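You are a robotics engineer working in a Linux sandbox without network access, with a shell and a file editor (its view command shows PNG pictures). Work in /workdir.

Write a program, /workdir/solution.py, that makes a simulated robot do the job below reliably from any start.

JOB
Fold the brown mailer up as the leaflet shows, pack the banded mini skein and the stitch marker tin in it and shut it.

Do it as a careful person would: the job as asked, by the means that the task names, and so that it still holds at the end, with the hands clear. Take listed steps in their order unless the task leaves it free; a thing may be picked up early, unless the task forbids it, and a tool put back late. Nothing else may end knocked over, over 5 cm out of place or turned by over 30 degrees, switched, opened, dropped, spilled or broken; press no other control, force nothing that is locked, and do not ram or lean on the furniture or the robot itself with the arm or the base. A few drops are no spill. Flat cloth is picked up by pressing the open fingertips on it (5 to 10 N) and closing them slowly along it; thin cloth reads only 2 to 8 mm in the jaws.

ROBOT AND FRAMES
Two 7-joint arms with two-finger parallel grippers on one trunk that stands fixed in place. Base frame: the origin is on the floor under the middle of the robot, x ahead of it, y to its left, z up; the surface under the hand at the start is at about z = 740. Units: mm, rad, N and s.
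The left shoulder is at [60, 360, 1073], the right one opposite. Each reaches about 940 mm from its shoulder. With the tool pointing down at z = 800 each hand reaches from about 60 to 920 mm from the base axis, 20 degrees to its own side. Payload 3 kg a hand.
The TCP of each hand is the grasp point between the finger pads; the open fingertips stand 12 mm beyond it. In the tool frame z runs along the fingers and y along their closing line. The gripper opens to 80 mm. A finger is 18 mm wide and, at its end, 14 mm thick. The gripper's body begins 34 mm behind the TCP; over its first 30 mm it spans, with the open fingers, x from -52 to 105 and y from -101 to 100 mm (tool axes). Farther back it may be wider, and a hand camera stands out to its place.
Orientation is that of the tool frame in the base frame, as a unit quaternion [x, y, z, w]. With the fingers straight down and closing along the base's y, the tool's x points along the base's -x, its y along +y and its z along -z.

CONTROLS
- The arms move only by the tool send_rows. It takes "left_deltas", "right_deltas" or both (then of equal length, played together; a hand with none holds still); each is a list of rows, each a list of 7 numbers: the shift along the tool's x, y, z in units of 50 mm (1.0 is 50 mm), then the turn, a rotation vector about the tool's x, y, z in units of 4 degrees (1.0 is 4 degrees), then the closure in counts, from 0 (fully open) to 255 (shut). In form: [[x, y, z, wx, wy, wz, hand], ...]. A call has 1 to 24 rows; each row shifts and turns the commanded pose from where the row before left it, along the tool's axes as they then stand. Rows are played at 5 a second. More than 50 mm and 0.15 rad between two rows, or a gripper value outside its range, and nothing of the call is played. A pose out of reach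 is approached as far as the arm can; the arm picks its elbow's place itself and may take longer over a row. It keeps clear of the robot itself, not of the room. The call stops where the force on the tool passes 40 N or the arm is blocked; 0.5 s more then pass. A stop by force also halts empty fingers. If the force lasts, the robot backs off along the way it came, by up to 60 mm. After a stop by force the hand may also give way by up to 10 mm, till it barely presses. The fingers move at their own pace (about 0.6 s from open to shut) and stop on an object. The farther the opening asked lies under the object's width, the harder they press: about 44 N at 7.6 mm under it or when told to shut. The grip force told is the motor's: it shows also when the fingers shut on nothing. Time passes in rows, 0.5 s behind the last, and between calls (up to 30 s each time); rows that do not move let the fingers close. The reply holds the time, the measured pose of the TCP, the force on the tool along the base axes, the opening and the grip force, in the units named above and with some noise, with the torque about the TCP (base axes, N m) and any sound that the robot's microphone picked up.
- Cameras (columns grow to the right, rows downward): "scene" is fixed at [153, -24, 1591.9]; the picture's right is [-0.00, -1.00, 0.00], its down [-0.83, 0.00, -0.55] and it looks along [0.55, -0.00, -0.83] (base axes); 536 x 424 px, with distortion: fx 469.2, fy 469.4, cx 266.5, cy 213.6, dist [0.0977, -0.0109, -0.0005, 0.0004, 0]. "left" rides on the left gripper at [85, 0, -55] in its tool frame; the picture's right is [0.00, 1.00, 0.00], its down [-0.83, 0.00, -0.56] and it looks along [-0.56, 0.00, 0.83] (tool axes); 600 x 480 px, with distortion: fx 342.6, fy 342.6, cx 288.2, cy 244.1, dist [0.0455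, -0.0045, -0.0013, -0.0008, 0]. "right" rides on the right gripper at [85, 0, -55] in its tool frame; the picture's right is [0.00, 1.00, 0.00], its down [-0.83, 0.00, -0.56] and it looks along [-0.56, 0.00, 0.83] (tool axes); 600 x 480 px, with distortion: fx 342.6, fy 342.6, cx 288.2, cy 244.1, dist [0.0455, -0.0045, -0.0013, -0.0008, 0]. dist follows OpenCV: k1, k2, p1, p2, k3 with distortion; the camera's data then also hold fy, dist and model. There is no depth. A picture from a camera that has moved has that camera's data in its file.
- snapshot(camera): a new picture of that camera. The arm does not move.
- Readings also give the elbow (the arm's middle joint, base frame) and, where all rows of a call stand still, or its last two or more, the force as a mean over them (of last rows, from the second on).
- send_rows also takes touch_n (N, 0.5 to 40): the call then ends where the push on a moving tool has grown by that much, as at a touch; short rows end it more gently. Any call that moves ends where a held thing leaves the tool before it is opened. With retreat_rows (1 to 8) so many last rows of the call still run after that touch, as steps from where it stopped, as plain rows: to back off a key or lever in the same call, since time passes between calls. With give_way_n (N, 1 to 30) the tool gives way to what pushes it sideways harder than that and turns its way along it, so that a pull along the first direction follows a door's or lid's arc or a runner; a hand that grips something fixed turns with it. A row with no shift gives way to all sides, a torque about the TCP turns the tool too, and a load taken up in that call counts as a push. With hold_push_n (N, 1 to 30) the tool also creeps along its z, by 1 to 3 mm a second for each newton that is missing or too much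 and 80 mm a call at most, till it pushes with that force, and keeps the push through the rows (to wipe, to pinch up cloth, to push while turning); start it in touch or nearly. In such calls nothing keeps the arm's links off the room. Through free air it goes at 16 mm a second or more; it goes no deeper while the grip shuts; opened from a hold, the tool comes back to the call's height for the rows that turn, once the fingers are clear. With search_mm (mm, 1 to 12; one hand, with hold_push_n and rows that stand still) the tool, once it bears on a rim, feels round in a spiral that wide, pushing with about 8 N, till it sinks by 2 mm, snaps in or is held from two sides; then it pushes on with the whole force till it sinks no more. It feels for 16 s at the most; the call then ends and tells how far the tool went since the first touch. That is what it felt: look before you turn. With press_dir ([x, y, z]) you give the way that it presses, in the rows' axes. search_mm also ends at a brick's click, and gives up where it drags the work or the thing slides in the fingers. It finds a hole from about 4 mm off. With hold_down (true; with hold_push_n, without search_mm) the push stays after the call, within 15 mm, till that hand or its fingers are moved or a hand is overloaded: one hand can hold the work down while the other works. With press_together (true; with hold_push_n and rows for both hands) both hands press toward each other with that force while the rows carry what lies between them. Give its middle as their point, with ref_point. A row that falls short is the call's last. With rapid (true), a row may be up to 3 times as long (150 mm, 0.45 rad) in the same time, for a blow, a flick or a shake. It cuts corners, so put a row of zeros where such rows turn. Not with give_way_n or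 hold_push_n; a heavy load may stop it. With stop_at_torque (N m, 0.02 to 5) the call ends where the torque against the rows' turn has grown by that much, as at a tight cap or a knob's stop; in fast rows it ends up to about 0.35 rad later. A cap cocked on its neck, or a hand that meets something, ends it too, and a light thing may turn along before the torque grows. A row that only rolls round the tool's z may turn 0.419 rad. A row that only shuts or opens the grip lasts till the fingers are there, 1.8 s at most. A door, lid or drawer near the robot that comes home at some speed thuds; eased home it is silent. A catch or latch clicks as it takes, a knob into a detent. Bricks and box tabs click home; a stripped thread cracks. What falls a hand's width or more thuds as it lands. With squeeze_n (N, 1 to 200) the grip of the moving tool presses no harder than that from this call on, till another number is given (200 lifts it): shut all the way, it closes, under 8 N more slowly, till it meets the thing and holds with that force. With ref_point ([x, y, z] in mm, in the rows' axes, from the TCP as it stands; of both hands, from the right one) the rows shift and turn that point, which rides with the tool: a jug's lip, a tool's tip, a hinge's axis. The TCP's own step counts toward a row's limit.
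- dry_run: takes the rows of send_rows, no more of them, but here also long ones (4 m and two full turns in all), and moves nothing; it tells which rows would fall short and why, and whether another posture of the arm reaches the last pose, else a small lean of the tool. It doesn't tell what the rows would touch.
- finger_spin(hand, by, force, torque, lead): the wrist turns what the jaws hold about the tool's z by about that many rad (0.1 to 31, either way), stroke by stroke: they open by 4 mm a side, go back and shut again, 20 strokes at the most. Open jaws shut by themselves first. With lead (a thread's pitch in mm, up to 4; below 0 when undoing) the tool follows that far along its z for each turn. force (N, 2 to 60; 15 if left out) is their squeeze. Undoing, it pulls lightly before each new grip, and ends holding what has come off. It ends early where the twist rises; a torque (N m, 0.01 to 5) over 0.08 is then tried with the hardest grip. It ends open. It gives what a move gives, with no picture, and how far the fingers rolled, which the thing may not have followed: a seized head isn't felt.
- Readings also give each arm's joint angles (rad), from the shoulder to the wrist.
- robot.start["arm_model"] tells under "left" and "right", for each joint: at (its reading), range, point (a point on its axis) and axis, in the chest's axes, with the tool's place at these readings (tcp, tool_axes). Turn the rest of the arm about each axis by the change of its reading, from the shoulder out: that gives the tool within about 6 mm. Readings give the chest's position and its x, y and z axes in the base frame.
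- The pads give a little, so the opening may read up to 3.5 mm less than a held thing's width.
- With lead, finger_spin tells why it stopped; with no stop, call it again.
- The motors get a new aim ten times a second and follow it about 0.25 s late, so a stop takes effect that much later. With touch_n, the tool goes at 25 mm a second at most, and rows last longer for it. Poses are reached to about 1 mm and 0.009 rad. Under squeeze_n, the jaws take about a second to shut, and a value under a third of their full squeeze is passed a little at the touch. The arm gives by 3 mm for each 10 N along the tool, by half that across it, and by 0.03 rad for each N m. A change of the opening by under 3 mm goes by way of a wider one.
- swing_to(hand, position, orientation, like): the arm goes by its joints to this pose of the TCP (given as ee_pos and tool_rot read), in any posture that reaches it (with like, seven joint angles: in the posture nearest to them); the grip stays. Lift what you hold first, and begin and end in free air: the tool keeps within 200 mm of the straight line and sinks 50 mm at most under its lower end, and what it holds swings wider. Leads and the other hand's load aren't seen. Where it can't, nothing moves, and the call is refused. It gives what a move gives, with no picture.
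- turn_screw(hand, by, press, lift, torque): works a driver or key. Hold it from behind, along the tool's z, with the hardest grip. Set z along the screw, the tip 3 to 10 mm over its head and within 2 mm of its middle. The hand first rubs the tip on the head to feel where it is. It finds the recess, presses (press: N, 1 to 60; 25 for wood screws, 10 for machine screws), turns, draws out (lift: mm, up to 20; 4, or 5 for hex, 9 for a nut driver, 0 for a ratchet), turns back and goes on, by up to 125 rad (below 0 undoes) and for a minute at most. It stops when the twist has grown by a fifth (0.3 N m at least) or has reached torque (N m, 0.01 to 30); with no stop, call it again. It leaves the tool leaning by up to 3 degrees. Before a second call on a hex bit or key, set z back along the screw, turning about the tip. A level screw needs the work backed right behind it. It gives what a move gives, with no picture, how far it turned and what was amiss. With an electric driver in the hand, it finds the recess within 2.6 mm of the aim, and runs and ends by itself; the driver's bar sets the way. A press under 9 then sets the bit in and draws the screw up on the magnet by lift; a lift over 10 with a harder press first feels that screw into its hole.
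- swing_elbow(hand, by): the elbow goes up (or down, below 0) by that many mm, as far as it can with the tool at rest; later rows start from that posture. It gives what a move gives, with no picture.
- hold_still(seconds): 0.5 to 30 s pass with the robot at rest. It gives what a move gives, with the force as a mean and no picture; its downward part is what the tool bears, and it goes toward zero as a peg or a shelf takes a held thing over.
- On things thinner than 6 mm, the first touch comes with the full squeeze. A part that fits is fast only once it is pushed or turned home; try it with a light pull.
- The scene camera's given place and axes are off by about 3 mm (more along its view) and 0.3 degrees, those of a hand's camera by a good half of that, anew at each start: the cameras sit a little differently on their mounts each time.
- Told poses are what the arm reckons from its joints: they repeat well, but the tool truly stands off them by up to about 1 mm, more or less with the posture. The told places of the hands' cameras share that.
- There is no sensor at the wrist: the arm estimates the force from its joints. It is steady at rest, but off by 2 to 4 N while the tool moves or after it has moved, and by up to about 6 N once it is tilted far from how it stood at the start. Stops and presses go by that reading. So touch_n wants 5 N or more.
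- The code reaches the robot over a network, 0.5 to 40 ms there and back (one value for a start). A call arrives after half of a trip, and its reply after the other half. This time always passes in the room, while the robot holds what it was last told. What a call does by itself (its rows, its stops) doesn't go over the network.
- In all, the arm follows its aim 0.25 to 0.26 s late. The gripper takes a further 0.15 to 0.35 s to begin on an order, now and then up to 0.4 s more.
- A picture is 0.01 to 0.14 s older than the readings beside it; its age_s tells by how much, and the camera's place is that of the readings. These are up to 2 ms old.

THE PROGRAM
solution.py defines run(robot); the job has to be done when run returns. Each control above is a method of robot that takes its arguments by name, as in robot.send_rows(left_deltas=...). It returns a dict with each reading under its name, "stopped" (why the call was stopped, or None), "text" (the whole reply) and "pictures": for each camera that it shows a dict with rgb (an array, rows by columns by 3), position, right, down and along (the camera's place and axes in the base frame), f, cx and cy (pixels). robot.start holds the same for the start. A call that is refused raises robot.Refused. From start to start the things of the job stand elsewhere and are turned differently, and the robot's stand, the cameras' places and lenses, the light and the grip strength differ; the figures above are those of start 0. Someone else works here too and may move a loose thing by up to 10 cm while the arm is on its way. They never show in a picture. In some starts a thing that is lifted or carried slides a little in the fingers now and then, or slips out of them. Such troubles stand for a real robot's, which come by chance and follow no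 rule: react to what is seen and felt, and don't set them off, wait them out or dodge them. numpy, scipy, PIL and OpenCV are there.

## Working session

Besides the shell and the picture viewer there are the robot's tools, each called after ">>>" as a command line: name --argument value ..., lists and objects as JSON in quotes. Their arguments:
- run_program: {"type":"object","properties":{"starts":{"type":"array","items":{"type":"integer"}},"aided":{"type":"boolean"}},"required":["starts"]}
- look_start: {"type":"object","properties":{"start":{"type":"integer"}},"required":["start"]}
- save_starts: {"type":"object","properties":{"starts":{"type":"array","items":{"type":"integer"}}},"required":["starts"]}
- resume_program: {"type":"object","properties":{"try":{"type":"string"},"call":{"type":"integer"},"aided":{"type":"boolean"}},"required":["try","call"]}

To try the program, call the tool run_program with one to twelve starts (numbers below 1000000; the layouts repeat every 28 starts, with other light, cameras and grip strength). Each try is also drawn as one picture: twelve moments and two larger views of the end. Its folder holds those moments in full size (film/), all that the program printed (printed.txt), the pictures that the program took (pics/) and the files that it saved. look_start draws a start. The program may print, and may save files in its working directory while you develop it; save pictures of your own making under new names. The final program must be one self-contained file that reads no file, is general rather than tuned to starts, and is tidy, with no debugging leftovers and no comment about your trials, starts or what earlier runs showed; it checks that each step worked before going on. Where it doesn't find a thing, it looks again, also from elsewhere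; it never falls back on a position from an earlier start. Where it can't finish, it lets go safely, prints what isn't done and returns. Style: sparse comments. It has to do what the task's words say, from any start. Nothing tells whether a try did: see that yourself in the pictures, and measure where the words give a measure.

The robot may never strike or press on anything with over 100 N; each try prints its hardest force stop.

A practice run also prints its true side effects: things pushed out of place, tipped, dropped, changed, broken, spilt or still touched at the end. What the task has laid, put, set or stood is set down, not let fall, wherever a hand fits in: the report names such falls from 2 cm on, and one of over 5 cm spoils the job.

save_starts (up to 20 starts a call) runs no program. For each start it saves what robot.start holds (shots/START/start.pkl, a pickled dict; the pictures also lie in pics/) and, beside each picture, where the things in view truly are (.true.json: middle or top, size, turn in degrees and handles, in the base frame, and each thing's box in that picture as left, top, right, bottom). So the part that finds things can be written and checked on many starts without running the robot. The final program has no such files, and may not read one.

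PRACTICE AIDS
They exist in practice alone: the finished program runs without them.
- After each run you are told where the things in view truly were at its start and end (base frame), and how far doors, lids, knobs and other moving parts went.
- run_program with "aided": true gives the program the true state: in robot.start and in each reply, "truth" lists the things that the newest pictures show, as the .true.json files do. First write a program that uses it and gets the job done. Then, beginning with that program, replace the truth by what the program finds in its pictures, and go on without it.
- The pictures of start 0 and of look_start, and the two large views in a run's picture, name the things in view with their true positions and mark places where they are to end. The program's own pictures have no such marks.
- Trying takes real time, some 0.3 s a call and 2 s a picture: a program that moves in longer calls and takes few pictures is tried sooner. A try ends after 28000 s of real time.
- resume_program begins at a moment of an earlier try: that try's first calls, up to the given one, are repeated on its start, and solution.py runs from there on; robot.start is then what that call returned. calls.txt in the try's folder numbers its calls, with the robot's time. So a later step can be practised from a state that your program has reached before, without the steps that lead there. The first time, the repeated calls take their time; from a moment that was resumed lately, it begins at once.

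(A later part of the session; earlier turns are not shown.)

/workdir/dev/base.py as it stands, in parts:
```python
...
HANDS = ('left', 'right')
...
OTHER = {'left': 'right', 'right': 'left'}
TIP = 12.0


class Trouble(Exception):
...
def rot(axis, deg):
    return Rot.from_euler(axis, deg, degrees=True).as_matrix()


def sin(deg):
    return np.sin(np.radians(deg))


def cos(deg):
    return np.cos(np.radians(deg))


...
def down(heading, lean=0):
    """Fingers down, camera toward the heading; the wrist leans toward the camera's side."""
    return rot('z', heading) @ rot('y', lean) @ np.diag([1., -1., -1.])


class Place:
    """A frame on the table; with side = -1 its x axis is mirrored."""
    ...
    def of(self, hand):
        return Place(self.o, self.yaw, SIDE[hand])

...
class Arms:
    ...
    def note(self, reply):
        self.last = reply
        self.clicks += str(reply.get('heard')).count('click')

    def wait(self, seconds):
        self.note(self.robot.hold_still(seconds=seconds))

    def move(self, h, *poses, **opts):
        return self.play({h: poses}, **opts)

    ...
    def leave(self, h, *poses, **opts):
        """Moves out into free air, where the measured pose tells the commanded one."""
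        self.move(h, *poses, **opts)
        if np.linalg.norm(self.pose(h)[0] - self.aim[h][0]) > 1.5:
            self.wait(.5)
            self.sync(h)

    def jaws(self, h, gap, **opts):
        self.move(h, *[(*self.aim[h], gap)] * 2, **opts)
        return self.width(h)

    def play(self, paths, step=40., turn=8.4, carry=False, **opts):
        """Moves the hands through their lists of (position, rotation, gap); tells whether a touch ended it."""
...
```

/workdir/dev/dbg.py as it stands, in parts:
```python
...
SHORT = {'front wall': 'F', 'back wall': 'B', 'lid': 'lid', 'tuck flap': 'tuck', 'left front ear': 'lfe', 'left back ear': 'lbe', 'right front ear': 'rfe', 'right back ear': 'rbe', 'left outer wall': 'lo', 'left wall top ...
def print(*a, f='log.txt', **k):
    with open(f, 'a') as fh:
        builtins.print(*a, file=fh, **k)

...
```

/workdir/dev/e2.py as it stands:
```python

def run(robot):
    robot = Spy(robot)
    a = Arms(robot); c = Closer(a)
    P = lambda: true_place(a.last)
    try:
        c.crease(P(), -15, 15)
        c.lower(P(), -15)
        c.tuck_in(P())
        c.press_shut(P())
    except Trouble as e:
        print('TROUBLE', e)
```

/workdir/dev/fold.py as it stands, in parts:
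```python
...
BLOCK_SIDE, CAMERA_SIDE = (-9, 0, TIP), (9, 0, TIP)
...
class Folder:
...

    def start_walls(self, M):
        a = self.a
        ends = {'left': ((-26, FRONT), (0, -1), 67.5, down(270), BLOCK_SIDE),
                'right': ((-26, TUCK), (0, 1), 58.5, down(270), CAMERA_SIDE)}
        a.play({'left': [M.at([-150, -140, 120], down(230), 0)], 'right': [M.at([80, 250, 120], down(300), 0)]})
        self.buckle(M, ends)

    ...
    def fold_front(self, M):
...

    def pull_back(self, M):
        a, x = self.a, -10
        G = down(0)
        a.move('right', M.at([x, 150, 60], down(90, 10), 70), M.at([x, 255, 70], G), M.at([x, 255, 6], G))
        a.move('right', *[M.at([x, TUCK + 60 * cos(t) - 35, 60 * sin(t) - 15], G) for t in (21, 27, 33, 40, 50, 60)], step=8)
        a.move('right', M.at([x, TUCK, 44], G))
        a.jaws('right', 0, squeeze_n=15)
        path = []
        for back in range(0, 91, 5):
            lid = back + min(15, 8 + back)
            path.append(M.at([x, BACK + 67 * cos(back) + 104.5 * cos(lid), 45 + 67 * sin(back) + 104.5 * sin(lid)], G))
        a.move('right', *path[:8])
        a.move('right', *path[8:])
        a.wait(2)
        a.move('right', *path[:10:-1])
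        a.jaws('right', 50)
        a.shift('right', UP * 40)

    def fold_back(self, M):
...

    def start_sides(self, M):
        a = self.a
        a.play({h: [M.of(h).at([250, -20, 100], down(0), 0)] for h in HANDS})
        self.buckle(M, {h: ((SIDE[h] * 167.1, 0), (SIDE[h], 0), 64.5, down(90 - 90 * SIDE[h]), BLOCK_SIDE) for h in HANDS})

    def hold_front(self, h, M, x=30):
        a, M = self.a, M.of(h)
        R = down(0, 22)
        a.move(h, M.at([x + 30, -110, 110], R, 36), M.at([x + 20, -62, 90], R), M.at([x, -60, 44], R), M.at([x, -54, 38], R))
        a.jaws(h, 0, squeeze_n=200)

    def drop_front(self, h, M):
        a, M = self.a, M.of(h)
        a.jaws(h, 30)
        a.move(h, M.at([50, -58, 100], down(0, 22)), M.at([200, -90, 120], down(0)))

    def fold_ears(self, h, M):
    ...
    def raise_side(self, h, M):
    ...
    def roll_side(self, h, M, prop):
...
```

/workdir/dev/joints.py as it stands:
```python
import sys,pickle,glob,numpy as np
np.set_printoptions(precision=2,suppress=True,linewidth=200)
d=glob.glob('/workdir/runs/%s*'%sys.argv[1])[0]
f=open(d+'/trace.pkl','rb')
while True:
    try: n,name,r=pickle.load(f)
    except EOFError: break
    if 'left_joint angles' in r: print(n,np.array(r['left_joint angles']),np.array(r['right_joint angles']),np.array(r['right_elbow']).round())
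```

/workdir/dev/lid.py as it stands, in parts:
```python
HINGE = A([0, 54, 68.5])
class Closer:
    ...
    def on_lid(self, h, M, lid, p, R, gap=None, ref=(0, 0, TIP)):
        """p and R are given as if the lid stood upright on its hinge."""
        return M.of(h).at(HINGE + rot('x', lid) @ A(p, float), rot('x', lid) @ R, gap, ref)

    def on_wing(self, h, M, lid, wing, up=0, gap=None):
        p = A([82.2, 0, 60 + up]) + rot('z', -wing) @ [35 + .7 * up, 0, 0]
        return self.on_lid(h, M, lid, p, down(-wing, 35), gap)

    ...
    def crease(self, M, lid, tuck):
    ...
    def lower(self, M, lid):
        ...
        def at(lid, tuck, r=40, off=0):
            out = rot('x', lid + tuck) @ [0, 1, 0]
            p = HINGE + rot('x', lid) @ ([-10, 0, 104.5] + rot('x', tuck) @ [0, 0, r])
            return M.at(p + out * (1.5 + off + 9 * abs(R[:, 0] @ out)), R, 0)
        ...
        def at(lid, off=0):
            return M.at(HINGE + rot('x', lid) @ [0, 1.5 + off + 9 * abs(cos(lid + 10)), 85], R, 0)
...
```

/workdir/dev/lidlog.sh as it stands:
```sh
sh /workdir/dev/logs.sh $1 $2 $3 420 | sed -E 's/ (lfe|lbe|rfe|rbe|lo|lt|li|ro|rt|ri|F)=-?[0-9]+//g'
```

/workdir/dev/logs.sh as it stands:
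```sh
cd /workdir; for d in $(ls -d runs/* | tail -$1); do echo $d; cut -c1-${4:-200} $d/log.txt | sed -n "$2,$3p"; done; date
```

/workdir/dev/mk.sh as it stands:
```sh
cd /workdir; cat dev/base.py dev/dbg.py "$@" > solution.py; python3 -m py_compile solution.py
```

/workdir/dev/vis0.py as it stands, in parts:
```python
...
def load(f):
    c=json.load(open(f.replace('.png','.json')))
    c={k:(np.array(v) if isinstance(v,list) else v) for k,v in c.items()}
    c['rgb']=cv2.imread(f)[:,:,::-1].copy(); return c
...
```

```bash
cd /workdir && cat > dev/kin.py <<'E'
import pickle, glob, numpy as np
from scipy.spatial.transform import Rotation as Rot
A=np.array
S=pickle.load(open('/workdir/shots/0/start.pkl','rb'))
MODEL={h:{k:A(v,float) for k,v in m.items()} for h,m in S['arm_model'].items()}
CH=A([0,0,1073.])
def rod(a,t):
    K=A([[0,-a[2],a[1]],[a[2],0,-a[0]],[-a[1],a[0],0]])
    return np.eye(3)+np.sin(t)*K+(1-np.cos(t))*K@K
def fk(h,q):
    m=MODEL[h]; R=np.eye(3); t=np.zeros(3); P=[];Z=[]
    for i in range(7):
        p=m['point'][i]; a=m['axis'][i]/np.linalg.norm(m['axis'][i])
        P.append(R@p+t+CH); Z.append(R@a)
        Ri=rod(a,q[i]-m['at'][i]); t=t+R@(p-Ri@p); R=R@Ri
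    return R@m['tcp']+t+CH, R@m['tool_axes'].T, A(P), A(Z)
def jac(h,q):
    p,R,P,Z=fk(h,q)
    return p,R,np.vstack([np.cross(Z,p-P).T/1000,Z.T])
def trace(run):
    f=open(glob.glob('/workdir/runs/%s*'%run)[0]+'/trace.pkl','rb'); o=[]
    while True:
        try: o.append(pickle.load(f))
        except EOFError: return o
E
cat > /tmp/fit.py <<'E'
import sys; sys.path.insert(0,'/workdir/dev')
from kin import *
np.set_printoptions(precision=3,suppress=True,linewidth=200)
# for small moves: null-space component of dq
rows=[]
for run in ['031','032','034','047','049','050']:
    T=[r for n,name,r in trace(run) if 'left_joint angles' in r]
    for h in ('left','right'):
        for a,b in zip(T,T[1:]):
            q0,q1=A(a[h+'_joint angles']),A(b[h+'_joint angles'])
            d=q1-q0
            if .04<np.abs(d).max()<.45:
                q=(q0+q1)/2
                p,R,J=jac(h,q); n=np.linalg.svd(J)[2][-1]; n*=np.sign(n[2])
                print(run,h[0],q,'|d|=%.2f null=%.3f dt=%.1f'%(np.linalg.norm(d),n@d,b['time']-a['time']),n, np.linalg.norm(fk(h,q1)[0]-b[h+'_ee_pos']).round(1))
E
python3 /tmp/fit.py | awk 'NR%2==0' | head -60
```

```text
031 l [ 0.284  0.409  0.247  2.3   -0.214  0.453 -0.861] |d|=0.47 null=0.016 dt=1.3 [-0.585  0.063  0.535 -0.02  -0.494  0.049  0.348] 1.0
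031 l [ 1.559  0.828 -0.737  2.378 -0.256 -0.4    1.051] |d|=0.36 null=0.046 dt=2.9 [-0.179 -0.133  0.306  0.045  0.628  0.033 -0.677] 0.7
031 l [ 1.366  0.805 -0.617  2.246 -0.306 -0.301  0.98 ] |d|=0.75 null=-0.009 dt=4.3 [-0.114 -0.073  0.246  0.055  0.672  0.019 -0.683] 1.5
031 l [-0.081  0.528  0.417  2.173 -0.402  0.516 -1.127] |d|=0.61 null=0.001 dt=1.7 [-0.538  0.129  0.51  -0.038 -0.537  0.109  0.363] 0.7
031 l [ 0.276  0.639  0.456  2.071 -0.552  0.539 -0.831] |d|=0.08 null=-0.000 dt=2.9 [-0.502  0.159  0.495 -0.052 -0.564  0.163  0.361] 0.6
031 r [ 0.114  0.341  0.079  2.411 -0.074  0.39  -1.312] |d|=0.44 null=0.025 dt=1.3 [-0.606  0.017  0.54  -0.007 -0.474  0.015  0.341] 0.8
031 r [ 0.376  1.108 -0.181  1.103  0.197  0.938  0.53 ] |d|=0.27 null=0.005 dt=3.3 [-0.369 -0.066  0.591  0.02  -0.656 -0.06   0.275] 0.6
031 r [-0.164  0.709  0.567  1.973 -0.059  0.929 -2.392] |d|=0.15 null=0.007 dt=1.1 [-0.517  0.216  0.533 -0.006 -0.525  0.022  0.355] 0.5
031 r [ 0.22   0.933  0.074  1.426 -0.083  0.783 -0.899] |d|=0.26 null=0.003 dt=2.3 [-0.438  0.028  0.551 -0.009 -0.627  0.026  0.333] 0.3
031 r [ 0.31   0.355  0.116  1.931 -0.043  0.857 -0.771] |d|=0.59 null=0.012 dt=2.8 [-0.633  0.026  0.677 -0.003 -0.313  0.009  0.206] 0.7
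031 r [ 0.28   0.359  0.112  1.851 -0.048  0.934 -0.807] |d|=0.09 null=0.003 dt=0.7 [-0.629  0.025  0.689 -0.003 -0.302  0.01   0.195] 0.4
031 r [ 0.057  0.277  0.063  2.733 -0.132  0.133 -0.953] |d|=0.26 null=0.010 dt=3.3 [-0.478  0.013  0.322 -0.016 -0.658  0.02   0.484] 0.2
031 r [-0.611  0.356  0.716  2.823  2.067  0.736 -0.09 ] |d|=0.08 null=-0.002 dt=0.7 [-0.694  0.227  0.598 -0.039 -0.024 -0.275 -0.176] 0.7
031 r [-0.575  0.512  0.655  2.564  1.887  0.624  0.058] |d|=0.19 null=-0.005 dt=0.7 [-0.65   0.256  0.6   -0.036 -0.075 -0.351 -0.148] 0.6
031 r [-0.583  0.589  0.58   2.359  1.609  0.635  0.306] |d|=0.40 null=0.030 dt=2.9 [-0.622  0.228  0.62  -0.005 -0.206 -0.366 -0.017] 0.4
032 l [-0.167  0.761  0.512  2.079  0.96   0.778  0.607] |d|=0.38 null=-0.009 dt=1.5 [-0.542  0.198  0.553  0.052 -0.458 -0.307  0.234] 0.4
032 l [-0.112  0.822  0.484  1.949  0.918  0.811  0.684] |d|=0.08 null=-0.001 dt=0.9 [-0.521  0.188  0.554  0.053 -0.487 -0.298  0.24 ] 0.6
032 l [-0.088  0.855  0.466  1.873  0.888  0.829  0.72 ] |d|=0.07 null=-0.001 dt=1.1 [-0.508  0.181  0.556  0.054 -0.503 -0.29   0.244] 0.4
032 l [-0.055  0.863  0.488  1.873  0.915  0.789  0.728] |d|=0.15 null=-0.002 dt=1.3 [-0.501  0.19   0.55   0.055 -0.51  -0.297  0.243] 0.6
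032 r [-0.363  0.45   0.477  2.652  2.006  0.742 -0.01 ] |d|=0.34 null=0.030 dt=2.1 [-0.691  0.166  0.621 -0.036 -0.049 -0.285 -0.154] 0.3
032 r [-0.368  0.482  0.457  2.561  1.913  0.713  0.077] |d|=0.14 null=-0.003 dt=0.7 [-0.679  0.163  0.631 -0.031 -0.074 -0.302 -0.127] 0.7
032 r [-0.373  0.499  0.436  2.517  1.851  0.712  0.125] |d|=0.12 null=-0.004 dt=1.1 [-0.674  0.157  0.636 -0.026 -0.095 -0.31  -0.105] 0.7
032 r [-0.332  0.524  0.466  2.474  1.916  0.673  0.114] |d|=0.25 null=0.028 dt=1.3 [-0.666  0.177  0.63  -0.034 -0.083 -0.319 -0.14 ] 0.6
034 r [0.261 0.104 0.114 2.615 0.213 0.369 0.535] |d|=0.64 null=0.027 dt=2.1 [-0.704  0.006  0.673  0.007 -0.183 -0.016  0.132] 0.4
034 r [0.249 0.021 0.103 2.65  0.205 0.405 0.53 ] |d|=0.15 null=-0.000 dt=0.7 [-0.709  0.001  0.703  0.001 -0.035 -0.003  0.025] 0.3
034 r [ 0.407  0.182  0.042  2.579  1.089  0.26  -0.23 ] |d|=0.14 null=0.007 dt=1.8 [-0.692 -0.002  0.679  0.027 -0.184 -0.103  0.12 ] 0.7
034 r [ 0.904  0.298 -0.423  2.481  0.327  0.394  0.561] |d|=0.52 null=-0.005 dt=0.9 [-0.616 -0.088  0.553  0.027 -0.447 -0.063  0.32 ] 0.4
047 l [ 0.071  0.623  0.34   2.079  0.159  0.469 -0.124] |d|=0.14 null=-0.000 dt=2.9 [-0.489  0.097  0.451  0.018 -0.61  -0.045  0.417] 1.2
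047 l [ 0.175  0.477  0.393  2.056 -0.114  0.637  0.282] |d|=0.59 null=0.480 dt=2.7 [-0.57   0.111  0.575 -0.01  -0.478  0.03   0.321] 0.8
047 l [-0.004  0.457  0.554  2.072 -0.186  0.664  0.313] |d|=0.12 null=-0.005 dt=0.7 [-0.562  0.157  0.574 -0.016 -0.475  0.05   0.319] 0.7
047 l [-0.193  0.583  0.627  2.102  0.053  0.546 -0.028] |d|=0.20 null=-0.008 dt=1.9 [-0.477  0.189  0.456  0.006 -0.6   -0.016  0.41 ] 1.2
047 l [ 0.212  0.655  0.414  2.007 -0.124  0.51   0.319] |d|=0.70 null=-0.010 dt=2.1 [-0.475  0.13   0.455 -0.014 -0.615  0.036  0.414] 0.8
047 r [ 0.333  0.122 -0.005  2.673  1.159  0.292 -0.421] |d|=0.26 null=0.008 dt=1.9 [-0.704 -0.005  0.695  0.016 -0.107 -0.073  0.068] 0.8
047 r [ 0.412  0.28   0.075  2.51   1.181  0.227 -0.297] |d|=0.11 null=0.003 dt=1.4 [-0.673  0.005  0.661  0.036 -0.248 -0.157  0.153] 0.3
049 l [-0.724  1.16   1.254  2.022  0.583  0.401 -2.912] |d|=0.37 null=-0.041 dt=1.3 [-0.145  0.359  0.165  0.073 -0.74  -0.194  0.481] 1.0
050 l [ 0.291  0.691  0.488  1.462 -0.344  1.074 -1.053] |d|=0.47 null=-0.006 dt=4.5 [-0.474  0.167  0.652 -0.027 -0.496  0.104  0.256] 0.2
050 l [-0.095  1.128  0.759  1.168  0.153  1.552 -1.937] |d|=0.11 null=-0.000 dt=2.8 [-0.332  0.279  0.631  0.016 -0.574 -0.056  0.285] 0.9
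050 l [-0.269  0.899  0.867  1.748  0.135  1.008 -2.136] |d|=0.51 null=0.001 dt=1.3 [-0.378  0.344  0.481  0.015 -0.603 -0.055  0.375] 0.7
050 l [-0.5    0.789  0.973  2.123  0.094  0.548 -2.415] |d|=0.30 null=0.020 dt=1.2 [-0.306  0.314  0.278  0.012 -0.704 -0.034  0.483] 1.1
050 r [ 2.312 -0.667 -2.161  2.188  0.452  0.894 -2.101] |d|=0.42 null=-0.024 dt=2.6 [-0.426 -0.377  0.434  0.045 -0.556 -0.183  0.38 ] 0.6
050 r [ 2.188 -0.621 -1.938  2.559  0.556  0.21  -2.465] |d|=0.50 null=-0.037 dt=1.5 [-0.191 -0.237  0.07   0.075 -0.756 -0.138  0.554] 0.5
```

```bash
cd /workdir && cat >> dev/kin.py <<'E'

HOME={'left':A([.12,.3,.09,2.,0,.9,-.8]),'right':A([.12,.3,.09,2.,0,.9,-.8])}
def ik(h,q,p,R,n=12,like=None):
    lo,hi=MODEL[h]['range'].T; q=q.copy()
    for i in range(n):
        p0,R0,J=jac(h,q)
        e=np.r_[(p-p0)/1000,Rot.from_matrix(R@R0.T).as_rotvec()]
        if like is None and np.abs(e).max()<2e-4: break
        free=np.ones(7,bool)
        for _ in range(3):
            Jf=J*free
            Ji=Jf.T@np.linalg.inv(Jf@Jf.T+1e-5*np.eye(6))
            d=Ji@e
            if like is not None and i<n-8: d+=(np.eye(7)-Ji@Jf)@((like-q)*free)*.3
            d*=min(1,.3/max(np.abs(d).max(),1e-9))
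            bad=((q+d>hi)|(q+d<lo))&free
            if not bad.any(): break
            free&=~bad
        q=np.clip(q+d,lo,hi)
    p0,R0,_,_=fk(h,q)
    return q,np.linalg.norm(p-p0),np.linalg.norm(Rot.from_matrix(R@R0.T).as_rotvec())
def balls(h,q):
    p,R,P,Z=fk(h,q); o=[]
    for a,b,r in ((P[0],P[2],65),(P[3],P[4],58),(P[4],P[6]-R[:,2]*107,52),(P[6]-R[:,2]*150,p-R[:,2]*150,48)):
        o+=[[*(a+(b-a)*t),r] for t in np.linspace(0,1,5)]
    for y in (-82,-41,0,41,82):
        for z in (-54,-95): o.append([*(p+R@[0,y,z]),22])
    o+=[[*(p+R@[95,0,-65]),22],[*(p+R@[-36,0,-62]),20]]
    return A(o)
class Fake:
    Refused=RuntimeError
    def __init__(s):
        s.q={h:A(S[h+'_joint angles']) for h in MODEL}; s.cmd={h:fk(h,s.q[h])[:2] for h in MODEL}; s.t=0; s.log=[]
        s.start=s.reply()
    def reply(s,**k):
        r=dict(stopped=None,text='',time=s.t,heard='click',**k)
        for h in MODEL:
            p,R=s.cmd[h]
            r.update({h+'_ee_pos':p,h+'_tool_rot':Rot.from_matrix(R).as_quat(),h+'_width':3.,h+'_wrist_force':[0,0,0],h+'_joint angles':s.q[h]})
        return r
    def hold_still(s,seconds): s.t+=seconds; return s.reply()
    def swing_to(s,hand,position,orientation,like=None):
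        R=Rot.from_quat(orientation).as_matrix(); like=A(like)
        s.q[hand],e,w=ik(hand,like,A(position),R,60,like); s.cmd[hand]=(A(position),R); s.t+=2
        return s.reply()
    def send_rows(s,**k):
        hs=[h for h in MODEL if h+'_deltas' in k]
        for rows in zip(*[k[h+'_deltas'] for h in hs]):
            rec={}
            for h,row in zip(hs,rows):
                p,R=s.cmd[h]; q0=s.q[h]
                for f in (.5,1):
                    p1=p+R@A(row[:3])*50*f; R1=R@Rot.from_rotvec(np.radians(A(row[3:6])*4*f)).as_matrix()
                    s.q[h],e,w=ik(h,s.q[h],p1,R1)
                s.cmd[h]=(p1,R1); rec[h]=(s.q[h].copy(),e,w,np.abs(s.q[h]-q0).max())
            a,b=(balls(h,s.q[h]) for h in MODEL)
            rec['d']=(np.linalg.norm(a[:,None,:3]-b[None,:,:3],axis=2)-a[:,None,3]-b[None,:,3]).min()
            rec['balls']=np.vstack([a,b])
            s.log.append(rec); s.t+=.2
        s.t+=.55
        r=s.reply()
        if 'touch_n' in k: r['stopped']='as much as was asked'
        return r
    def report(s,name):
        o='%-12s %3ds d=%3d'%(name,s.t,min([r['d'] for r in s.log] or [999]))
        for h in MODEL:
            L=[r[h] for r in s.log if h in r]
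            if L:
                Q=A([l[0] for l in L])
                o+=' |%s '%h[0]+' '.join('q%d %.1f..%.1f'%(i+1,Q[:,i].min(),Q[:,i].max()) for i in (2,3,4,5,6))+' v%.2f'%max(l[3] for l in L)
                e,w=max(l[1] for l in L),max(l[2] for l in L)
                if e>1 or w>.01: o+=' SHORT %.0f %.2f'%(e,w)
        log,s.log=s.log,[]
        print(o); return log
E
cat > dev/k1.py <<'E'
import sys; sys.path.insert(0,'/workdir/dev')
from kin import *
for f in ('base','fold','lid'): exec(open('/workdir/dev/%s.py'%f).read())
x,y,yaw=map(float,sys.argv[1:4])
r=Fake(); a=Arms(r); f=Folder(a); c=Closer(a); M=Place([x,y,740],yaw)
def home():
    a.play({h:[M.of(h).at([250,-20,150],down(0),0)] for h in HANDS})
    for h in HANDS:
        p,R=a.aim[h]; a.note(r.swing_to(h,p,Rot.from_matrix(R).as_quat(),HOME[h]))
    r.log=[]
f.start_walls(M); r.report('start_walls')
f.fold_front(M); r.report('front')
f.pull_back(M); r.report('pull_back')
f.fold_back(M); r.report('back')
a.move('right',M.at([-26,170,35],down(90,35)),M.at([200,190,60],down(70,20),0),M.at([280,60,100],down(0)))
a.move('left',M.at([-26,-130,100],down(250,10))); r.report('trans')
for h in HANDS:
    home(); f.hold_front(h,M); f.fold_ears(OTHER[h],M); f.drop_front(h,M); r.report('ears')
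home(); f.start_sides(M); r.report('start_sides')
for h in HANDS:
    home(); f.hold_front(h,M,45); f.raise_side(OTHER[h],M); r.report('raise'); f.roll_side(OTHER[h],M,h=='left'); r.report('roll')
for h in HANDS:
  for R in ([down(0,65)],[down(270),down(180,-20),down(180,-65)]):
    home()
    a.move(h,*[M.of(h).at([220,40,200],Q) for Q in R])
    a.move(h,*[c.on_lid(h,M,-15,A([56,0,104.5])+rot('x',t)@[0,0,34],rot('x',t)@R[-1]) for t in range(15,106,5)]); r.report('tuck %d'%len(R))
    a.move(h,*[M.of(h).at([220,40,200],Q) for Q in R[::-1]])
home(); c.crease(M,-15,15); r.report('crease')
home(); c.lower(M,-15); r.report('lower')
E
python3 dev/k1.py 525 -86 -110
```

```text
start_walls   24s d=123 |l q3 0.1..0.3 q4 2.0..2.5 q5 -0.2..-0.0 q6 0.3..0.9 q7 -0.4..0.7 v0.22 |r q3 -0.0..0.1 q4 0.9..1.9 q5 -0.1..0.0 q6 0.8..1.0 q7 0.0..0.6 v0.19
front         43s d= 20 |l q3 -0.9..0.1 q4 2.1..2.5 q5 -0.5..-0.1 q6 -0.5..0.3 q7 0.7..1.1 v0.12 |r q3 0.0..0.8 q4 1.1..2.0 q5 -0.3..-0.0 q6 0.8..1.0 q7 -2.3..0.5 v0.14
pull_back     61s d= 15 |r q3 0.2..0.7 q4 1.3..2.1 q5 -0.4..-0.1 q6 0.8..1.0 q7 -2.2..-0.6 v0.13
back          81s d= 34 |l q3 -0.9..-0.4 q4 2.1..2.5 q5 -0.5..-0.2 q6 -0.5..-0.1 q7 1.0..1.1 v0.19 |r q3 0.4..0.7 q4 1.1..1.9 q5 -0.5..-0.1 q6 0.9..1.5 q7 -2.4..-0.9 v0.14
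trans         86s d=219 |l q3 -0.9..0.3 q4 2.5..2.5 q5 -0.7..-0.4 q6 -0.4..0.3 q7 0.4..1.1 v0.50 |r q3 0.4..0.6 q4 0.9..2.6 q5 -0.2..-0.0 q6 0.4..1.6 q7 -2.4..-1.2 v0.30
ears         133s d= 77 |l q3 0.2..0.6 q4 2.2..2.4 q5 -0.1..0.5 q6 0.3..0.7 q7 -1.7..-1.4 v0.13 |r q3 0.0..0.4 q4 2.4..3.0 q5 0.0..2.1 q6 0.3..0.8 q7 -1.1..1.1 v0.28
ears         179s d= 77 |l q3 0.0..0.4 q4 1.7..2.4 q5 -0.1..1.2 q6 0.6..1.0 q7 -1.5..1.1 v0.14 |r q3 -0.1..0.1 q4 2.4..2.9 q5 -0.0..1.5 q6 0.2..0.5 q7 -2.1..-0.8 v0.37
start_sides  207s d=339 |l q3 0.2..0.2 q4 2.0..2.1 q5 -0.2..-0.1 q6 0.5..0.6 q7 -1.5..-1.4 v0.07 |r q3 -0.0..0.0 q4 2.7..2.8 q5 0.0..0.0 q6 0.0..0.4 q7 -1.1..-1.0 v0.10
raise        234s d= 59 |l q3 0.3..0.6 q4 2.2..2.4 q5 -0.0..0.5 q6 0.3..0.6 q7 -1.7..-1.5 v0.14 |r q3 -0.1..0.2 q4 2.5..2.8 q5 0.0..1.4 q6 0.1..0.5 q7 -1.1..0.7 v0.21
roll         268s d= 40 |l q3 0.2..0.7 q4 1.5..2.2 q5 -0.1..0.7 q6 0.3..1.0 q7 -2.3..-1.5 v0.23 |r q3 -0.8..-0.1 q4 2.4..2.9 q5 -0.3..1.2 q6 0.3..0.5 q7 -0.5..0.6 v0.38
raise        295s d= 59 |l q3 -0.0..0.2 q4 2.0..2.1 q5 -0.2..0.4 q6 0.5..0.7 q7 -1.5..0.2 v0.11 |r q3 0.0..0.1 q4 2.4..2.9 q5 0.2..1.6 q6 0.2..0.4 q7 -2.1..-1.1 v0.38
roll         321s d= 40 |l q3 -0.2..0.2 q4 2.0..2.3 q5 0.0..0.5 q6 0.5..0.7 q7 -0.7..0.2 v0.22 |r q3 -0.2..0.1 q4 2.4..2.8 q5 1.3..1.7 q6 0.2..0.9 q7 -2.7..-1.8 v0.40
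tuck 1       334s d=282 |l q3 0.3..1.4 q4 1.7..2.1 q5 0.1..1.4 q6 0.1..1.2 q7 -3.6..-1.6 v0.30 SHORT 12 0.01
tuck 3       355s d=260 |l q3 -0.1..0.4 q4 1.6..2.1 q5 -0.1..1.9 q6 0.7..1.4 q7 -1.3..1.3 v0.14
tuck 1       376s d=282 |r q3 -1.5..-0.1 q4 2.4..2.8 q5 0.2..2.8 q6 0.5..1.7 q7 -3.6..-1.3 v0.54 SHORT 102 0.05
tuck 3       396s d=260 |r q3 -0.1..0.2 q4 2.4..2.8 q5 0.0..2.5 q6 0.5..1.4 q7 -1.5..1.5 v0.20
crease       449s d= 45 |l q3 -0.4..0.4 q4 0.8..2.1 q5 -0.2..0.5 q6 0.2..1.4 q7 -1.6..0.2 v0.33 |r q3 -1.1..0.3 q4 2.3..2.8 q5 0.2..1.3 q6 -0.0..0.9 q7 -1.9..0.6 v0.51
lower        471s d= 91 |l q3 -1.1..0.8 q4 0.2..2.0 q5 0.0..1.7 q6 0.8..2.2 q7 -2.5..-1.6 v0.92 SHORT 194 0.04 |r q3 -0.3..-0.0 q4 2.1..2.8 q5 0.2..1.6 q6 0.5..1.5 q7 -3.2..-1.3 v0.25
```

```bash
cd /workdir && python3 - <<'E'
s=open('/workdir/dev/lid.py').read()
old=s[s.index("    def on_wing"):]
new='''    def on_wing(self, h, M, lid, wing, off=0, gap=None):
        p = A([82.2, 0, 52 + .6 * off]) + rot('z', -wing) @ [41 + .8 * off, 0, 0]
        return self.on_lid(h, M, lid, p, down(-wing, 50), gap)

    def on_tuck(self, M, lid, tuck, off=0, gap=None):
        p = A([54 + off, 0, 104.5]) + rot('x', tuck) @ [0, 0, 32]
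        return self.on_lid('left', M, lid, p, rot('x', tuck) @ down(180, -65), gap)

    def crease(self, M, lid, tuck):
        a, L = self.a, M.of('left')
        way = [L.at([220, 0, 200], down(270), 70), L.at([200, 50, 200], down(180, -20))]
        a.move('right', *[self.on_wing('right', M, lid, 0, d, 60) for d in (70, 0)])
        a.jaws('right', 0, squeeze_n=200)
        a.move('left', *way, *[self.on_tuck(M, lid, tuck, d) for d in (110, 0)])
        a.jaws('left', 0, squeeze_n=200)
        a.move('left', *[self.on_tuck(M, lid, t) for t in np.linspace(tuck, 102, 16)])
        a.wait(5)
        a.move('left', *[self.on_tuck(M, lid, t) for t in np.linspace(96, 60, 6)])
        a.jaws('left', 30)
        a.leave('left', self.on_tuck(M, lid, 60, 110))
        a.move('left', *way[::-1], *[self.on_wing('left', M, lid, 0, d, 60) for d in (80, 0)])
        a.jaws('left', 0)
        for h in HANDS:
            a.move(h, *[self.on_wing(h, M, lid, w) for w in range(6, 85, 6)])
            a.wait(5)
            a.move(h, *[self.on_wing(h, M, lid, w) for w in range(76, 43, -8)])
        a.play({h: [self.on_wing(h, M, lid, 44, 0, 30)] * 3 for h in HANDS})
        a.play({h: [self.on_wing(h, M, lid, 44, 40)] for h in HANDS})

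    def lower(self, M, lid):
        a, gap = self.a, 40

        def both(*stops, **opts):
            a.play({h: [self.on_lid(h, M, t, [x, y, 78], rot('x', -min(20, t + 10)) @ down(35, 50), gap, (-9, gap / 2, TIP))
                        for t, x, y in stops] for h in HANDS}, **opts)
        both((lid, 150, -25), (lid, 115, -10))
        both((lid, 100, -23), (lid, 80, -29), step=5)
        both(*[(t, 80, -29) for t in np.linspace(lid, 20, 10)])
        both(*[(t, 80, -29) for t in np.linspace(23, 36, 4)])
        both(*[(t, 80, -29) for t in np.linspace(39, 52, 4)])
        a.wait(4)
        both((52, 100, -29), (48, 170, -29))

    def tuck_in(self, M):
        a, R = self.a, down(270, 15)

        def at(lid, tuck, off=0):
            return M.at(HINGE + rot('x', lid) @ ([-10, 0, 104.5] + rot('x', tuck) @ [0, 1.5 + off, 40]), R, 0, BLOCK_SIDE)
        a.play({'right': [M.at([140, 130, 130], down(60, 25), 0), M.at([-10, 100, 60], down(90, 25)), M.at([-10, 58, 42], down(90, 25), 0, BLOCK_SIDE)],
                'left': [M.at([-170, -50, 190], down(225, 15), 0), M.at([-70, -50, 200], R), at(33, 58, 20)]})
        a.move('left', at(48, 58), step=8)
        a.move('left', *[at(48, t) for t in range(62, 87, 4)])
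        a.move('left', *[at(48, t) for t in range(90, 111, 4)])
        a.move('left', *[at(t, 110) for t in range(50, 65, 2)])
        a.move('left', at(62, 100, 12))

    def press_shut(self, M):
        a, R = self.a, down(270, 10)

        def at(lid, off=0):
            return M.at(HINGE + rot('x', lid) @ [0, 1.5 + off + 9 * abs(cos(lid + 10)), 85], R, 0)
        a.move('left', M.at([0, -75, 150], R), at(55, 10))
        a.move('left', *[at(t) for t in range(58, 77, 2)])
        a.move('right', M.at([-10, 100, 60], down(90, 25)), M.at([150, 130, 130], down(45, 10)))
        a.move('left', *[at(t) for t in range(78, 93)])
        a.wait(10)
        a.move('left', at(90, 80))
        for i in range(3):
            a.wait(15)
'''
open('/workdir/dev/lid.py','w').write(s.replace(old,new))
s=open('/workdir/dev/base.py').read()
s=s.replace('''    def jaws(self''','''    def settle(self, h):
        """Brings the arm into its easy posture, with the hand where it is."""
        p, R = self.aim[h]
        self.note(self.robot.swing_to(hand=h, position=list(map(float, p)), orientation=list(map(float, Rot.from_matrix(R).as_quat())), like=EASY))

    def jaws(self''').replace("TIP = 12.0\n","TIP = 12.0\nEASY = [.12, .3, .09, 2., 0., .9, -.8]\n")
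open('/workdir/dev/base.py','w').write(s)
s=open('/workdir/dev/e2.py').read()
s=s.replace("    try:\n","    try:\n        a.play({h: [P().of(h).at([250, -20, 150], down(0), 0)] for h in HANDS})\n        for h in HANDS: a.settle(h)\n")
open('/workdir/dev/e2.py','w').write(s)
s=open('/workdir/dev/k1.py').read()
s=s[:s.index("for h in HANDS:\n  for R")]+'''home(); c.crease(M,-15,15); r.report('crease')
c.lower(M,-15); r.report('lower')
c.tuck_in(M); r.report('tuck_in')
c.press_shut(M); r.report('shut')
'''
open('/workdir/dev/k1.py','w').write(s)
E
python3 dev/k1.py 525 -86 -110 | tail -4; sh dev/mk.sh dev/fold.py dev/lid.py dev/e2.py
```

```text
crease       381s d= 59 |l q3 -0.1..0.7 q4 1.5..2.1 q5 -0.1..1.8 q6 -0.2..1.3 q7 -1.8..1.3 v0.61 |r q3 -0.9..-0.1 q4 2.2..2.8 q5 0.2..2.8 q6 -0.2..1.0 q7 -2.5..-1.3 v0.37
lower        397s d= 91 |l q3 0.5..0.7 q4 0.5..2.1 q5 0.3..1.0 q6 0.5..1.9 q7 -2.7..-1.7 v0.33 |r q3 -1.0..-0.8 q4 2.0..2.6 q5 1.2..2.0 q6 0.4..1.6 q7 -3.2..-2.1 v0.20
tuck_in      410s d= -9 |l q3 0.1..0.6 q4 2.0..2.4 q5 -0.6..0.6 q6 0.3..0.7 q7 -2.6..1.0 v0.25 |r q3 -1.0..-0.7 q4 1.6..2.6 q5 0.8..1.4 q6 0.8..1.3 q7 -3.1..-2.8 v0.08
shut         475s d=-40 |l q3 0.2..0.3 q4 2.0..2.3 q5 -0.5..-0.3 q6 0.4..0.6 q7 0.7..0.8 v0.14 |r q3 -1.1..-0.7 q4 1.6..2.1 q5 0.8..0.9 q6 1.0..1.3 q7 -2.9..-2.5 v0.12
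```

>>> resume_program --try "runs/047_start55" --call 156 --aided true

```text
start 55: the program ran to its end; ended at 417 s after 29 calls; force stops 1, the hardest at 47 N; side effects: yarn box flap is still touched; picture: runs/051_start55/film.png
truly, at the start (base frame, mm): brown mailer middle [535.0, -109.0, 741.0], turned -112.0 degrees; banded mini skein middle [793.0, 150.0, 752.0], turned 133.0 degrees; brown mailer inside top [539.0, -110.0, 743.0], turned -112.0 degrees; stitch marker tin middle [324.0, -184.0, 749.0], turned -124.0 degrees; brown mailer left inner wall middle [609.0, 77.0, 741.0], turned to 0.0 degrees (shut 90.0, open 0.0); brown mailer left wall top middle [596.0, 43.0, 741.0], turned to 0.0 degrees (shut 90.0, open 0.0); brown mailer left front ear middle [497.0, 29.0, 741.0], turned to -0.0 degrees (shut 90.0, open 0.0); brown mailer left outer wall middle [582.0, 9.0, 741.0], turned to -0.0 degrees (shut 90.0, open 0.0); brown mailer right inner wall middle [461.0, -295.0, 741.0], turned to 0.0 degrees (shut 90.0, open 0.0); brown mailer left back ear middle [657.0, -35.0, 741.0], turned to 0.0 degrees (shut 90.0, open 0.0); brown mailer right back ear middle [573.0, -246.0, 741.0], turned to 0.0 degrees (shut 90.0, open 0.0); brown mailer right wall top middle [475.0, -261.0, 741.0], turned to 0.0 degrees (shut 90.0, open 0.0); brown mailer right outer wall middle [488.0, -227.0, 741.0], turned to -0.0 degrees (shut 90.0, open 0.0); brown mailer right lid wing middle [657.0, -272.0, 741.0], turned to 0.0 degrees (shut 90.0, open 0.0); brown mailer front wall middle [454.0, -77.0, 741.0], turned to 0.0 degrees (shut 90.0, open 0.0); brown mailer right front ear middle [413.0, -183.0, 741.0], turned to -0.0 degrees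 (shut 90.0, open 0.0)
truly, at the end (base frame, mm): brown mailer middle [447.0, -76.0, 741.0], turned -123.0 degrees; banded mini skein middle [793.0, 150.0, 752.0], turned 133.0 degrees; brown mailer inside top [450.0, -78.0, 743.0], turned -123.0 degrees; stitch marker tin middle [314.0, -180.0, 749.0], turned -125.0 degrees; brown mailer left lid wing middle [537.0, -17.0, 863.0], turned to 47.2 degrees (shut 90.0, open 0.0); brown mailer lid middle [498.0, -109.0, 860.0], turned to -10.5 degrees (shut 90.0, open 0.0); brown mailer left wall top middle [496.0, 0.0, 809.0], turned to 89.8 degrees (shut 90.0, open 0.0); brown mailer right lid wing middle [429.0, -183.0, 863.0], turned to 46.8 degrees (shut 90.0, open 0.0); brown mailer tuck flap middle [483.0, -100.0, 926.0], turned to 69.9 degrees (shut 90.0, open 0.0); brown mailer left outer wall middle [498.0, 2.0, 775.0], turned to 89.6 degrees (shut 90.0, open 0.0); brown mailer left inner wall middle [494.0, -4.0, 776.0], turned to 89.6 degrees (shut 90.0, open 0.0); brown mailer back wall middle [492.0, -105.0, 775.0], turned to 91.2 degrees (shut 90.0, open 0.0); brown mailer left front ear middle [471.0, 16.0, 774.0], turned to 89.5 degrees (shut 90.0, open 0.0); brown mailer right wall top middle [398.0, -152.0, 809.0], turned to 88.6 degrees (shut 90.0, open 0.0); brown mailer right back ear middle [422.0, -168.0, 773.0], turned to 89.5 degrees (shut 90.0, open 0.0); brown mailer right inner wall middle [400.0, -148.0, 776.0], turned to 90.8 degrees (shut 90.0, open 0.0)
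truly, parts that move: brown mailer left inner wall turns from 90 (shut) to 0 (open) degrees: 0 at the start, 0 to 89.6 on the way, 89.6 at the end; brown mailer left wall top turns from 90 (shut) to 0 (open) degrees: 0 at the start, 0 to 89.9 on the way, 89.8 at the end; brown mailer left front ear turns from 90 (shut) to 0 (open) degrees: -0 at the start, -0 to 89.5 on the way, 89.5 at the end; brown mailer left outer wall turns from 90 (shut) to 0 (open) degrees: -0 at the start, -0 to 89.6 on the way, 89.6 at the end; brown mailer right inner wall turns from 90 (shut) to 0 (open) degrees: 0 at the start, 0 to 90.8 on the way, 90.8 at the end; brown mailer left back ear turns from 90 (shut) to 0 (open) degrees: 0 at the start, 0 to 89.5 on the way, 89.5 at the end; brown mailer right back ear turns from 90 (shut) to 0 (open) degrees: 0 at the start, 0 to 89.5 on the way, 89.5 at the end; brown mailer right wall top turns from 90 (shut) to 0 (open) degrees: 0 at the start, 0 to 88.7 on the way, 88.6 at the end
```

```bash
cd /workdir && sh dev/lidlog.sh 1 1 60; python3 dev/joints.py 051 | cut -c1-100 | awk 'NR<4||NR%3==0'
```

```text
runs/051_start55
1 342s run l(-251 -20 149.9)F(-2 -1 -1)w0.0 r(250 -20 150.0)F(-0 -2 0)w0.0 lid=-14 lw=1 | 528 -85 741 y-109 t0 
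2 343s settle lid=-14 lw=1 | 528 -85 741 y-109 t0 
3 346s settle lid=-14 lw=1 | 528 -85 741 y-109 t0 
4 348s crease r(123 68 119.1)F(3 -1 2)w60.0 B=89 lid=-14 tuck=15 lw=1 | 528 -85 741 y-109 t0 
5 349s crease r(123 68 119.0)F(2 -2 1)w2.6 B=89 lid=-14 tuck=15 lw=1 | 527 -85 742 y-109 t0 
6 355s crease l(-188 61 199.6)F(-0 -1 1)w69.6 B=89 lid=-14 tuck=15 lw=1 | 528 -85 742 y-109 t0 
7 357s crease l(-54 81 201.0)F(-3 1 -2)w69.6 B=89 lid=-14 tuck=15 lw=1 | 528 -85 742 y-109 t0 
8 358s crease l(-54 82 201.2)F(-4 1 -1)w2.6 B=89 lid=-14 tuck=15 lw=1 | 527 -85 742 y-109 t0 
9 362s crease l(-54 51 171.3)F(-2 -1 1)w2.6 lid=-14 tuck=102 lw=1 | 528 -85 741 y-109 t0 
10 368s crease lid=-14 tuck=102 lw=1 | 528 -85 741 y-109 t0 
11 369s crease l(-55 60 191.5)F(-1 -2 -1)w2.6 B=89 lid=-14 tuck=60 lw=1 | 527 -86 742 y-109 t0 
12 371s crease l(-54 60 191.3)F(-0 -1 0)w30.7 B=89 lid=-14 tuck=58 lw=1 | 527 -85 742 y-109 t0 
13 372s leave l(-164 60 191.9)F(1 -1 -0)w30.7 B=89 lid=-14 tuck=58 lw=1 | 527 -85 742 y-109 t0 
14 377s crease l(-206 37 184.8)F(-3 0 1)w59.7 B=89 lid=-14 tuck=58 lw=1 | 527 -85 742 y-109 t0 
15 379s crease l(-125 69 118.2)F(-3 1 1)w59.7 lid=-14 lw=1 | 527 -85 742 y-109 t0 
16 381s crease l(-124 69 118.3)F(-1 0 -1)w2.6 lid=-14 | 528 -85 742 y-109 t0 
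17 384s crease l(-87 28 130.0)F(2 -1 -0)w2.6 lid=-14 tuck=58 lw=84 | 528 -84 742 y-110 t0 
18 390s crease lid=-14 tuck=58 lw=84 | 528 -85 742 y-110 t0 
19 392s crease l(-113 40 127.6)F(0 -3 3)w2.6 lid=-14 lw=45 | 528 -85 742 y-110 t0 
20 395s crease r(86 29 130.3)F(2 -0 1)w2.6 lid=-14 tuck=58 lw=44 rw=83 | 528 -86 742 y-110 t0 
21 401s crease lid=-14 tuck=58 lw=44 rw=84 | 528 -86 742 y-110 t0 
22 402s crease r(111 41 126.5)F(1 -2 0)w2.6 lid=-13 lw=44 rw=44 | 529 -85 742 y-110 t0 
23 405s crease l(-112 41 127.3)F(-1 -1 -1)w30.4 r(112 40 126.5)F(2 -2 -0)w30.4 lid=-14 lw=44 rw=44 | 529 -85 741 y-109 t0 
24 406s crease l(-135 26 154.2)F(1 -1 -1)w30.4 r(135 24 154.7)F(-1 -1 -1)w30.4 tuck=58 lw=44 rw=44 | 529 -85 741 y-109 t0 
25 409s both l(-109 84 135.3)F(-4 0 -1)w39.4 r(109 83 136.4)F(1 -3 2)w39.4 lid=-14 tuck=58 lw=44 rw=44 | 529 -85 741 y-109 t0 
26 411s both l(-111 78 140.8)F(-2 -4 0)w39.4 r(27 127 141.8)F(3 -3 2)w39.4 B=89 lid=-14 tuck=58 lw=47 rw=47 | 485 -74 741 y-129 t0 
27 414s both l(-109 68 124.1)F(-2 0 -0)w39.4 r(35 100 125.8)F(3 -3 1)w39.4 B=89 lid=-13 tuck=58 lw=48 rw=47 | 458 -78 741 y-122 t0 
28 415s both l(-111 61 113.2)F(-4 -0 -1)w39.4 r(33 96 112.7)F(1 -0 1)w39.4 B=89 lid=-13 tuck=58 lw=48 rw=47 | 448 -77 741 y-123 t0 
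29 417s both l(-109 54 99.9)F(-1 -1 -0)w39.4 r(33 94 115.6)F(3 0 6)w39.4 B=91 lid=-10 tuck=70 lw=47 rw=47 | 447 -76 741 y-123 t0 stopped in row 4 (right hand): the force on the tool passed its limit at 47 N (the readings are from after the stop); the commande
TROUBLE stopped in row 4 (right hand): the force on the tool passed its limit at 47 N (the readings are from after the stop); the commanded pose is now the measured one
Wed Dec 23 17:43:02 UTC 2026
1 [-0.15  0.34  0.52  2.15 -0.26  0.72 -1.36] [ 0.47 -0.21 -0.38  2.81 -0.15  0.54 -1.01] [  81. -38
2 [-0.19  0.35  0.56  2.15 -0.28  0.72 -1.35] [ 0.47 -0.21 -0.38  2.81 -0.15  0.53 -1.02] [  81. -38
3 [-0.19  0.35  0.56  2.15 -0.28  0.72 -1.35] [-0.59 -0.27  0.79  2.81  0.37  0.56 -1.38] [  69. -29
6 [0.   0.5  0.35 1.79 0.55 0.97 1.22] [-0.51  0.35  0.56  2.36  1.2   0.77 -2.13] [ 233. -406. 1346
9 [-0.37  0.87  0.87  1.98  1.65  0.83 -1.17] [-0.5   0.35  0.56  2.36  1.2   0.76 -2.12] [ 232. -40
12 [-0.25  0.69  0.8   1.94  1.38  0.71 -0.1 ] [-0.51  0.35  0.56  2.36  1.2   0.77 -2.13] [ 233. -4
15 [-0.32  1.01  0.85  1.59  0.21  1.01 -1.6 ] [-0.51  0.35  0.56  2.36  1.2   0.77 -2.13] [ 233. -4
18 [ 0.86  0.51 -0.07  2.14  1.02 -0.18 -0.69] [-0.51  0.35  0.56  2.36  1.21  0.77 -2.13] [ 233. -4
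21 [-0.34  0.71  0.91  2.14  0.48  0.11 -1.2 ] [ 1.45  0.56 -0.9   2.17  2.88 -0.2  -1.93] [ 149. -1
24 [-0.47  0.63  1.    2.22  0.5   0.15 -1.22] [ 1.32  0.04 -0.95  2.57  2.13  0.26 -2.08] [ 140. -3
27 [-0.27  1.1   0.96  1.49 -0.06  1.28 -1.97] [ 0.95  0.49 -0.84  2.24  1.31  1.33 -2.61] [ 225. -2
```

```bash
cd /workdir && python3 - <<'E'
s=open('/workdir/dev/lid.py').read()
old=s[s.index("    def on_wing"):s.index("    def tuck_in")]
new='''    def on_tuck(self, h, M, lid, tuck, off=0, gap=None):
        p = A([56 + off, 0, 104.5]) + rot('x', tuck) @ [0, 0, 30]
        return self.on_lid(h, M, lid, p, rot('x', tuck) @ down(180, -65), gap)

    def way_to_tuck(self, h, M):
        M = M.of(h)
        return [M.at([240, 0, 170], down(0), 70), M.at([230, 0, 200], down(270)), M.at([210, 50, 200], down(180, -20))]

    def take_tuck(self, h, M, lid, tuck):
        self.a.move(h, *self.way_to_tuck(h, M), *[self.on_tuck(h, M, lid, tuck, d) for d in (110, 0)])
        self.a.jaws(h, 0, squeeze_n=200)

    def drop_tuck(self, h, M, lid, tuck):
        self.a.jaws(h, 30)
        self.a.leave(h, self.on_tuck(h, M, lid, tuck, 110))
        self.a.move(h, *self.way_to_tuck(h, M)[::-1])

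    def fold_wing(self, h, M, lid):
        a, R = self.a, down(0, 75)

        def push(wing, r=50):
            p = A([82.2, 0, 66]) + rot('z', -wing) @ [r - 14 * (wing > 90), 1.5, 0]
            return self.on_lid(h, M, lid, p, R, 40, (-9, 20 + 14 * (wing <= 90), TIP))

        def pinch(x, gap):
            return self.on_lid(h, M, lid, [x, 1.5, 66], R, gap, (-9, -gap / 2, TIP))
        a.move(h, push(-10, 100), push(-20))
        a.move(h, *[push(w) for w in range(-10, 111, 6)])
        a.move(h, pinch(56, 40), step=4)
        a.move(h, *[pinch(x, g) for x, g in zip(np.linspace(54, 48, 7), np.linspace(36.5, 15, 7)) for _ in 'ab'])
        a.wait(5)
        a.move(h, *[pinch(x, g) for x, g in zip(np.linspace(48, 54, 5), np.linspace(20, 40, 5)) for _ in 'ab'])
        a.move(h, pinch(95, 40), step=8)
        a.leave(h, pinch(190, 40))

    def crease(self, P, lid, tuck):
        a, M = self.a, P()

        def wing(off, gap):
            return self.on_lid('right', M, lid, [117 + off, 0, 58], down(0, 75), gap)
        a.move('right', wing(80, 60), wing(0, 60))
        a.jaws('right', 0, squeeze_n=200)
        self.take_tuck('left', M, lid, tuck)
        a.move('left', *[self.on_tuck('left', M, lid, t) for t in np.linspace(tuck, 102, 16)])
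        a.wait(5)
        a.move('left', *[self.on_tuck('left', M, lid, t) for t in np.linspace(96, 56, 6)])
        a.jaws('right', 40)
        a.leave('right', wing(60, 40))
        self.fold_wing('right', M, lid)
        self.drop_tuck('left', M, lid, 56)
        M = P()
        self.take_tuck('right', M, lid, 56)
        self.fold_wing('left', M, lid)
        a.move('right', *[self.on_tuck('right', M, t, 56) for t in np.linspace(lid, 55, 20)])
        a.wait(5)
        a.move('right', *[self.on_tuck('right', M, t, 56) for t in np.linspace(50, 34, 5)])
        self.drop_tuck('right', M, 34, 56)

'''
open('/workdir/dev/lid.py','w').write(s.replace(old,new))
s=open('/workdir/dev/e2.py').read()
s=s.replace("c.crease(P(), -15, 15)\n        c.lower(P(), -15)\n","c.crease(P, -14, 15)\n")
open('/workdir/dev/e2.py','w').write(s)
s=open('/workdir/dev/k1.py').read()
s=s.replace("c.crease(M,","c.crease(lambda:M,").replace("c.lower(M,-15); r.report('lower')\n","")
open('/workdir/dev/k1.py','w').write(s)
s=open('/workdir/dev/lid.py').read()
s=s.replace("down(90, 25)","down(90, 35)").replace("a, R = self.a, down(270, 10)","a, R = self.a, down(270, 20)").replace("a, R = self.a, down(270, 15)","a, R = self.a, down(270, 20)").replace("cos(lid + 10)","cos(lid - 20)")
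open('/workdir/dev/lid.py','w').write(s)
E
python3 dev/k1.py 525 -86 -110 | tail -3; sh dev/mk.sh dev/fold.py dev/lid.py dev/e2.py
```

```text
crease       437s d=185 |l q3 -0.0..0.7 q4 1.2..2.1 q5 -0.1..1.8 q6 0.8..1.4 q7 -2.0..1.3 v0.20 |r q3 -0.4..0.2 q4 2.2..3.0 q5 -0.1..2.6 q6 0.3..1.9 q7 -2.5..1.5 v0.46
tuck_in      449s d= 66 |l q3 0.1..0.7 q4 1.7..2.4 q5 -0.9..0.8 q6 0.2..1.1 q7 -2.0..1.2 v0.29 |r q3 -0.3..-0.0 q4 1.4..2.7 q5 0.0..0.5 q6 0.6..1.4 q7 -2.7..-1.2 v0.20
shut         515s d= 44 |l q3 0.1..0.2 q4 2.1..2.3 q5 -0.8..-0.6 q6 0.2..0.4 q7 0.9..1.1 v0.12 |r q3 -0.3..-0.0 q4 1.4..2.2 q5 0.4..0.4 q6 0.7..1.4 q7 -2.7..-2.2 v0.15
```

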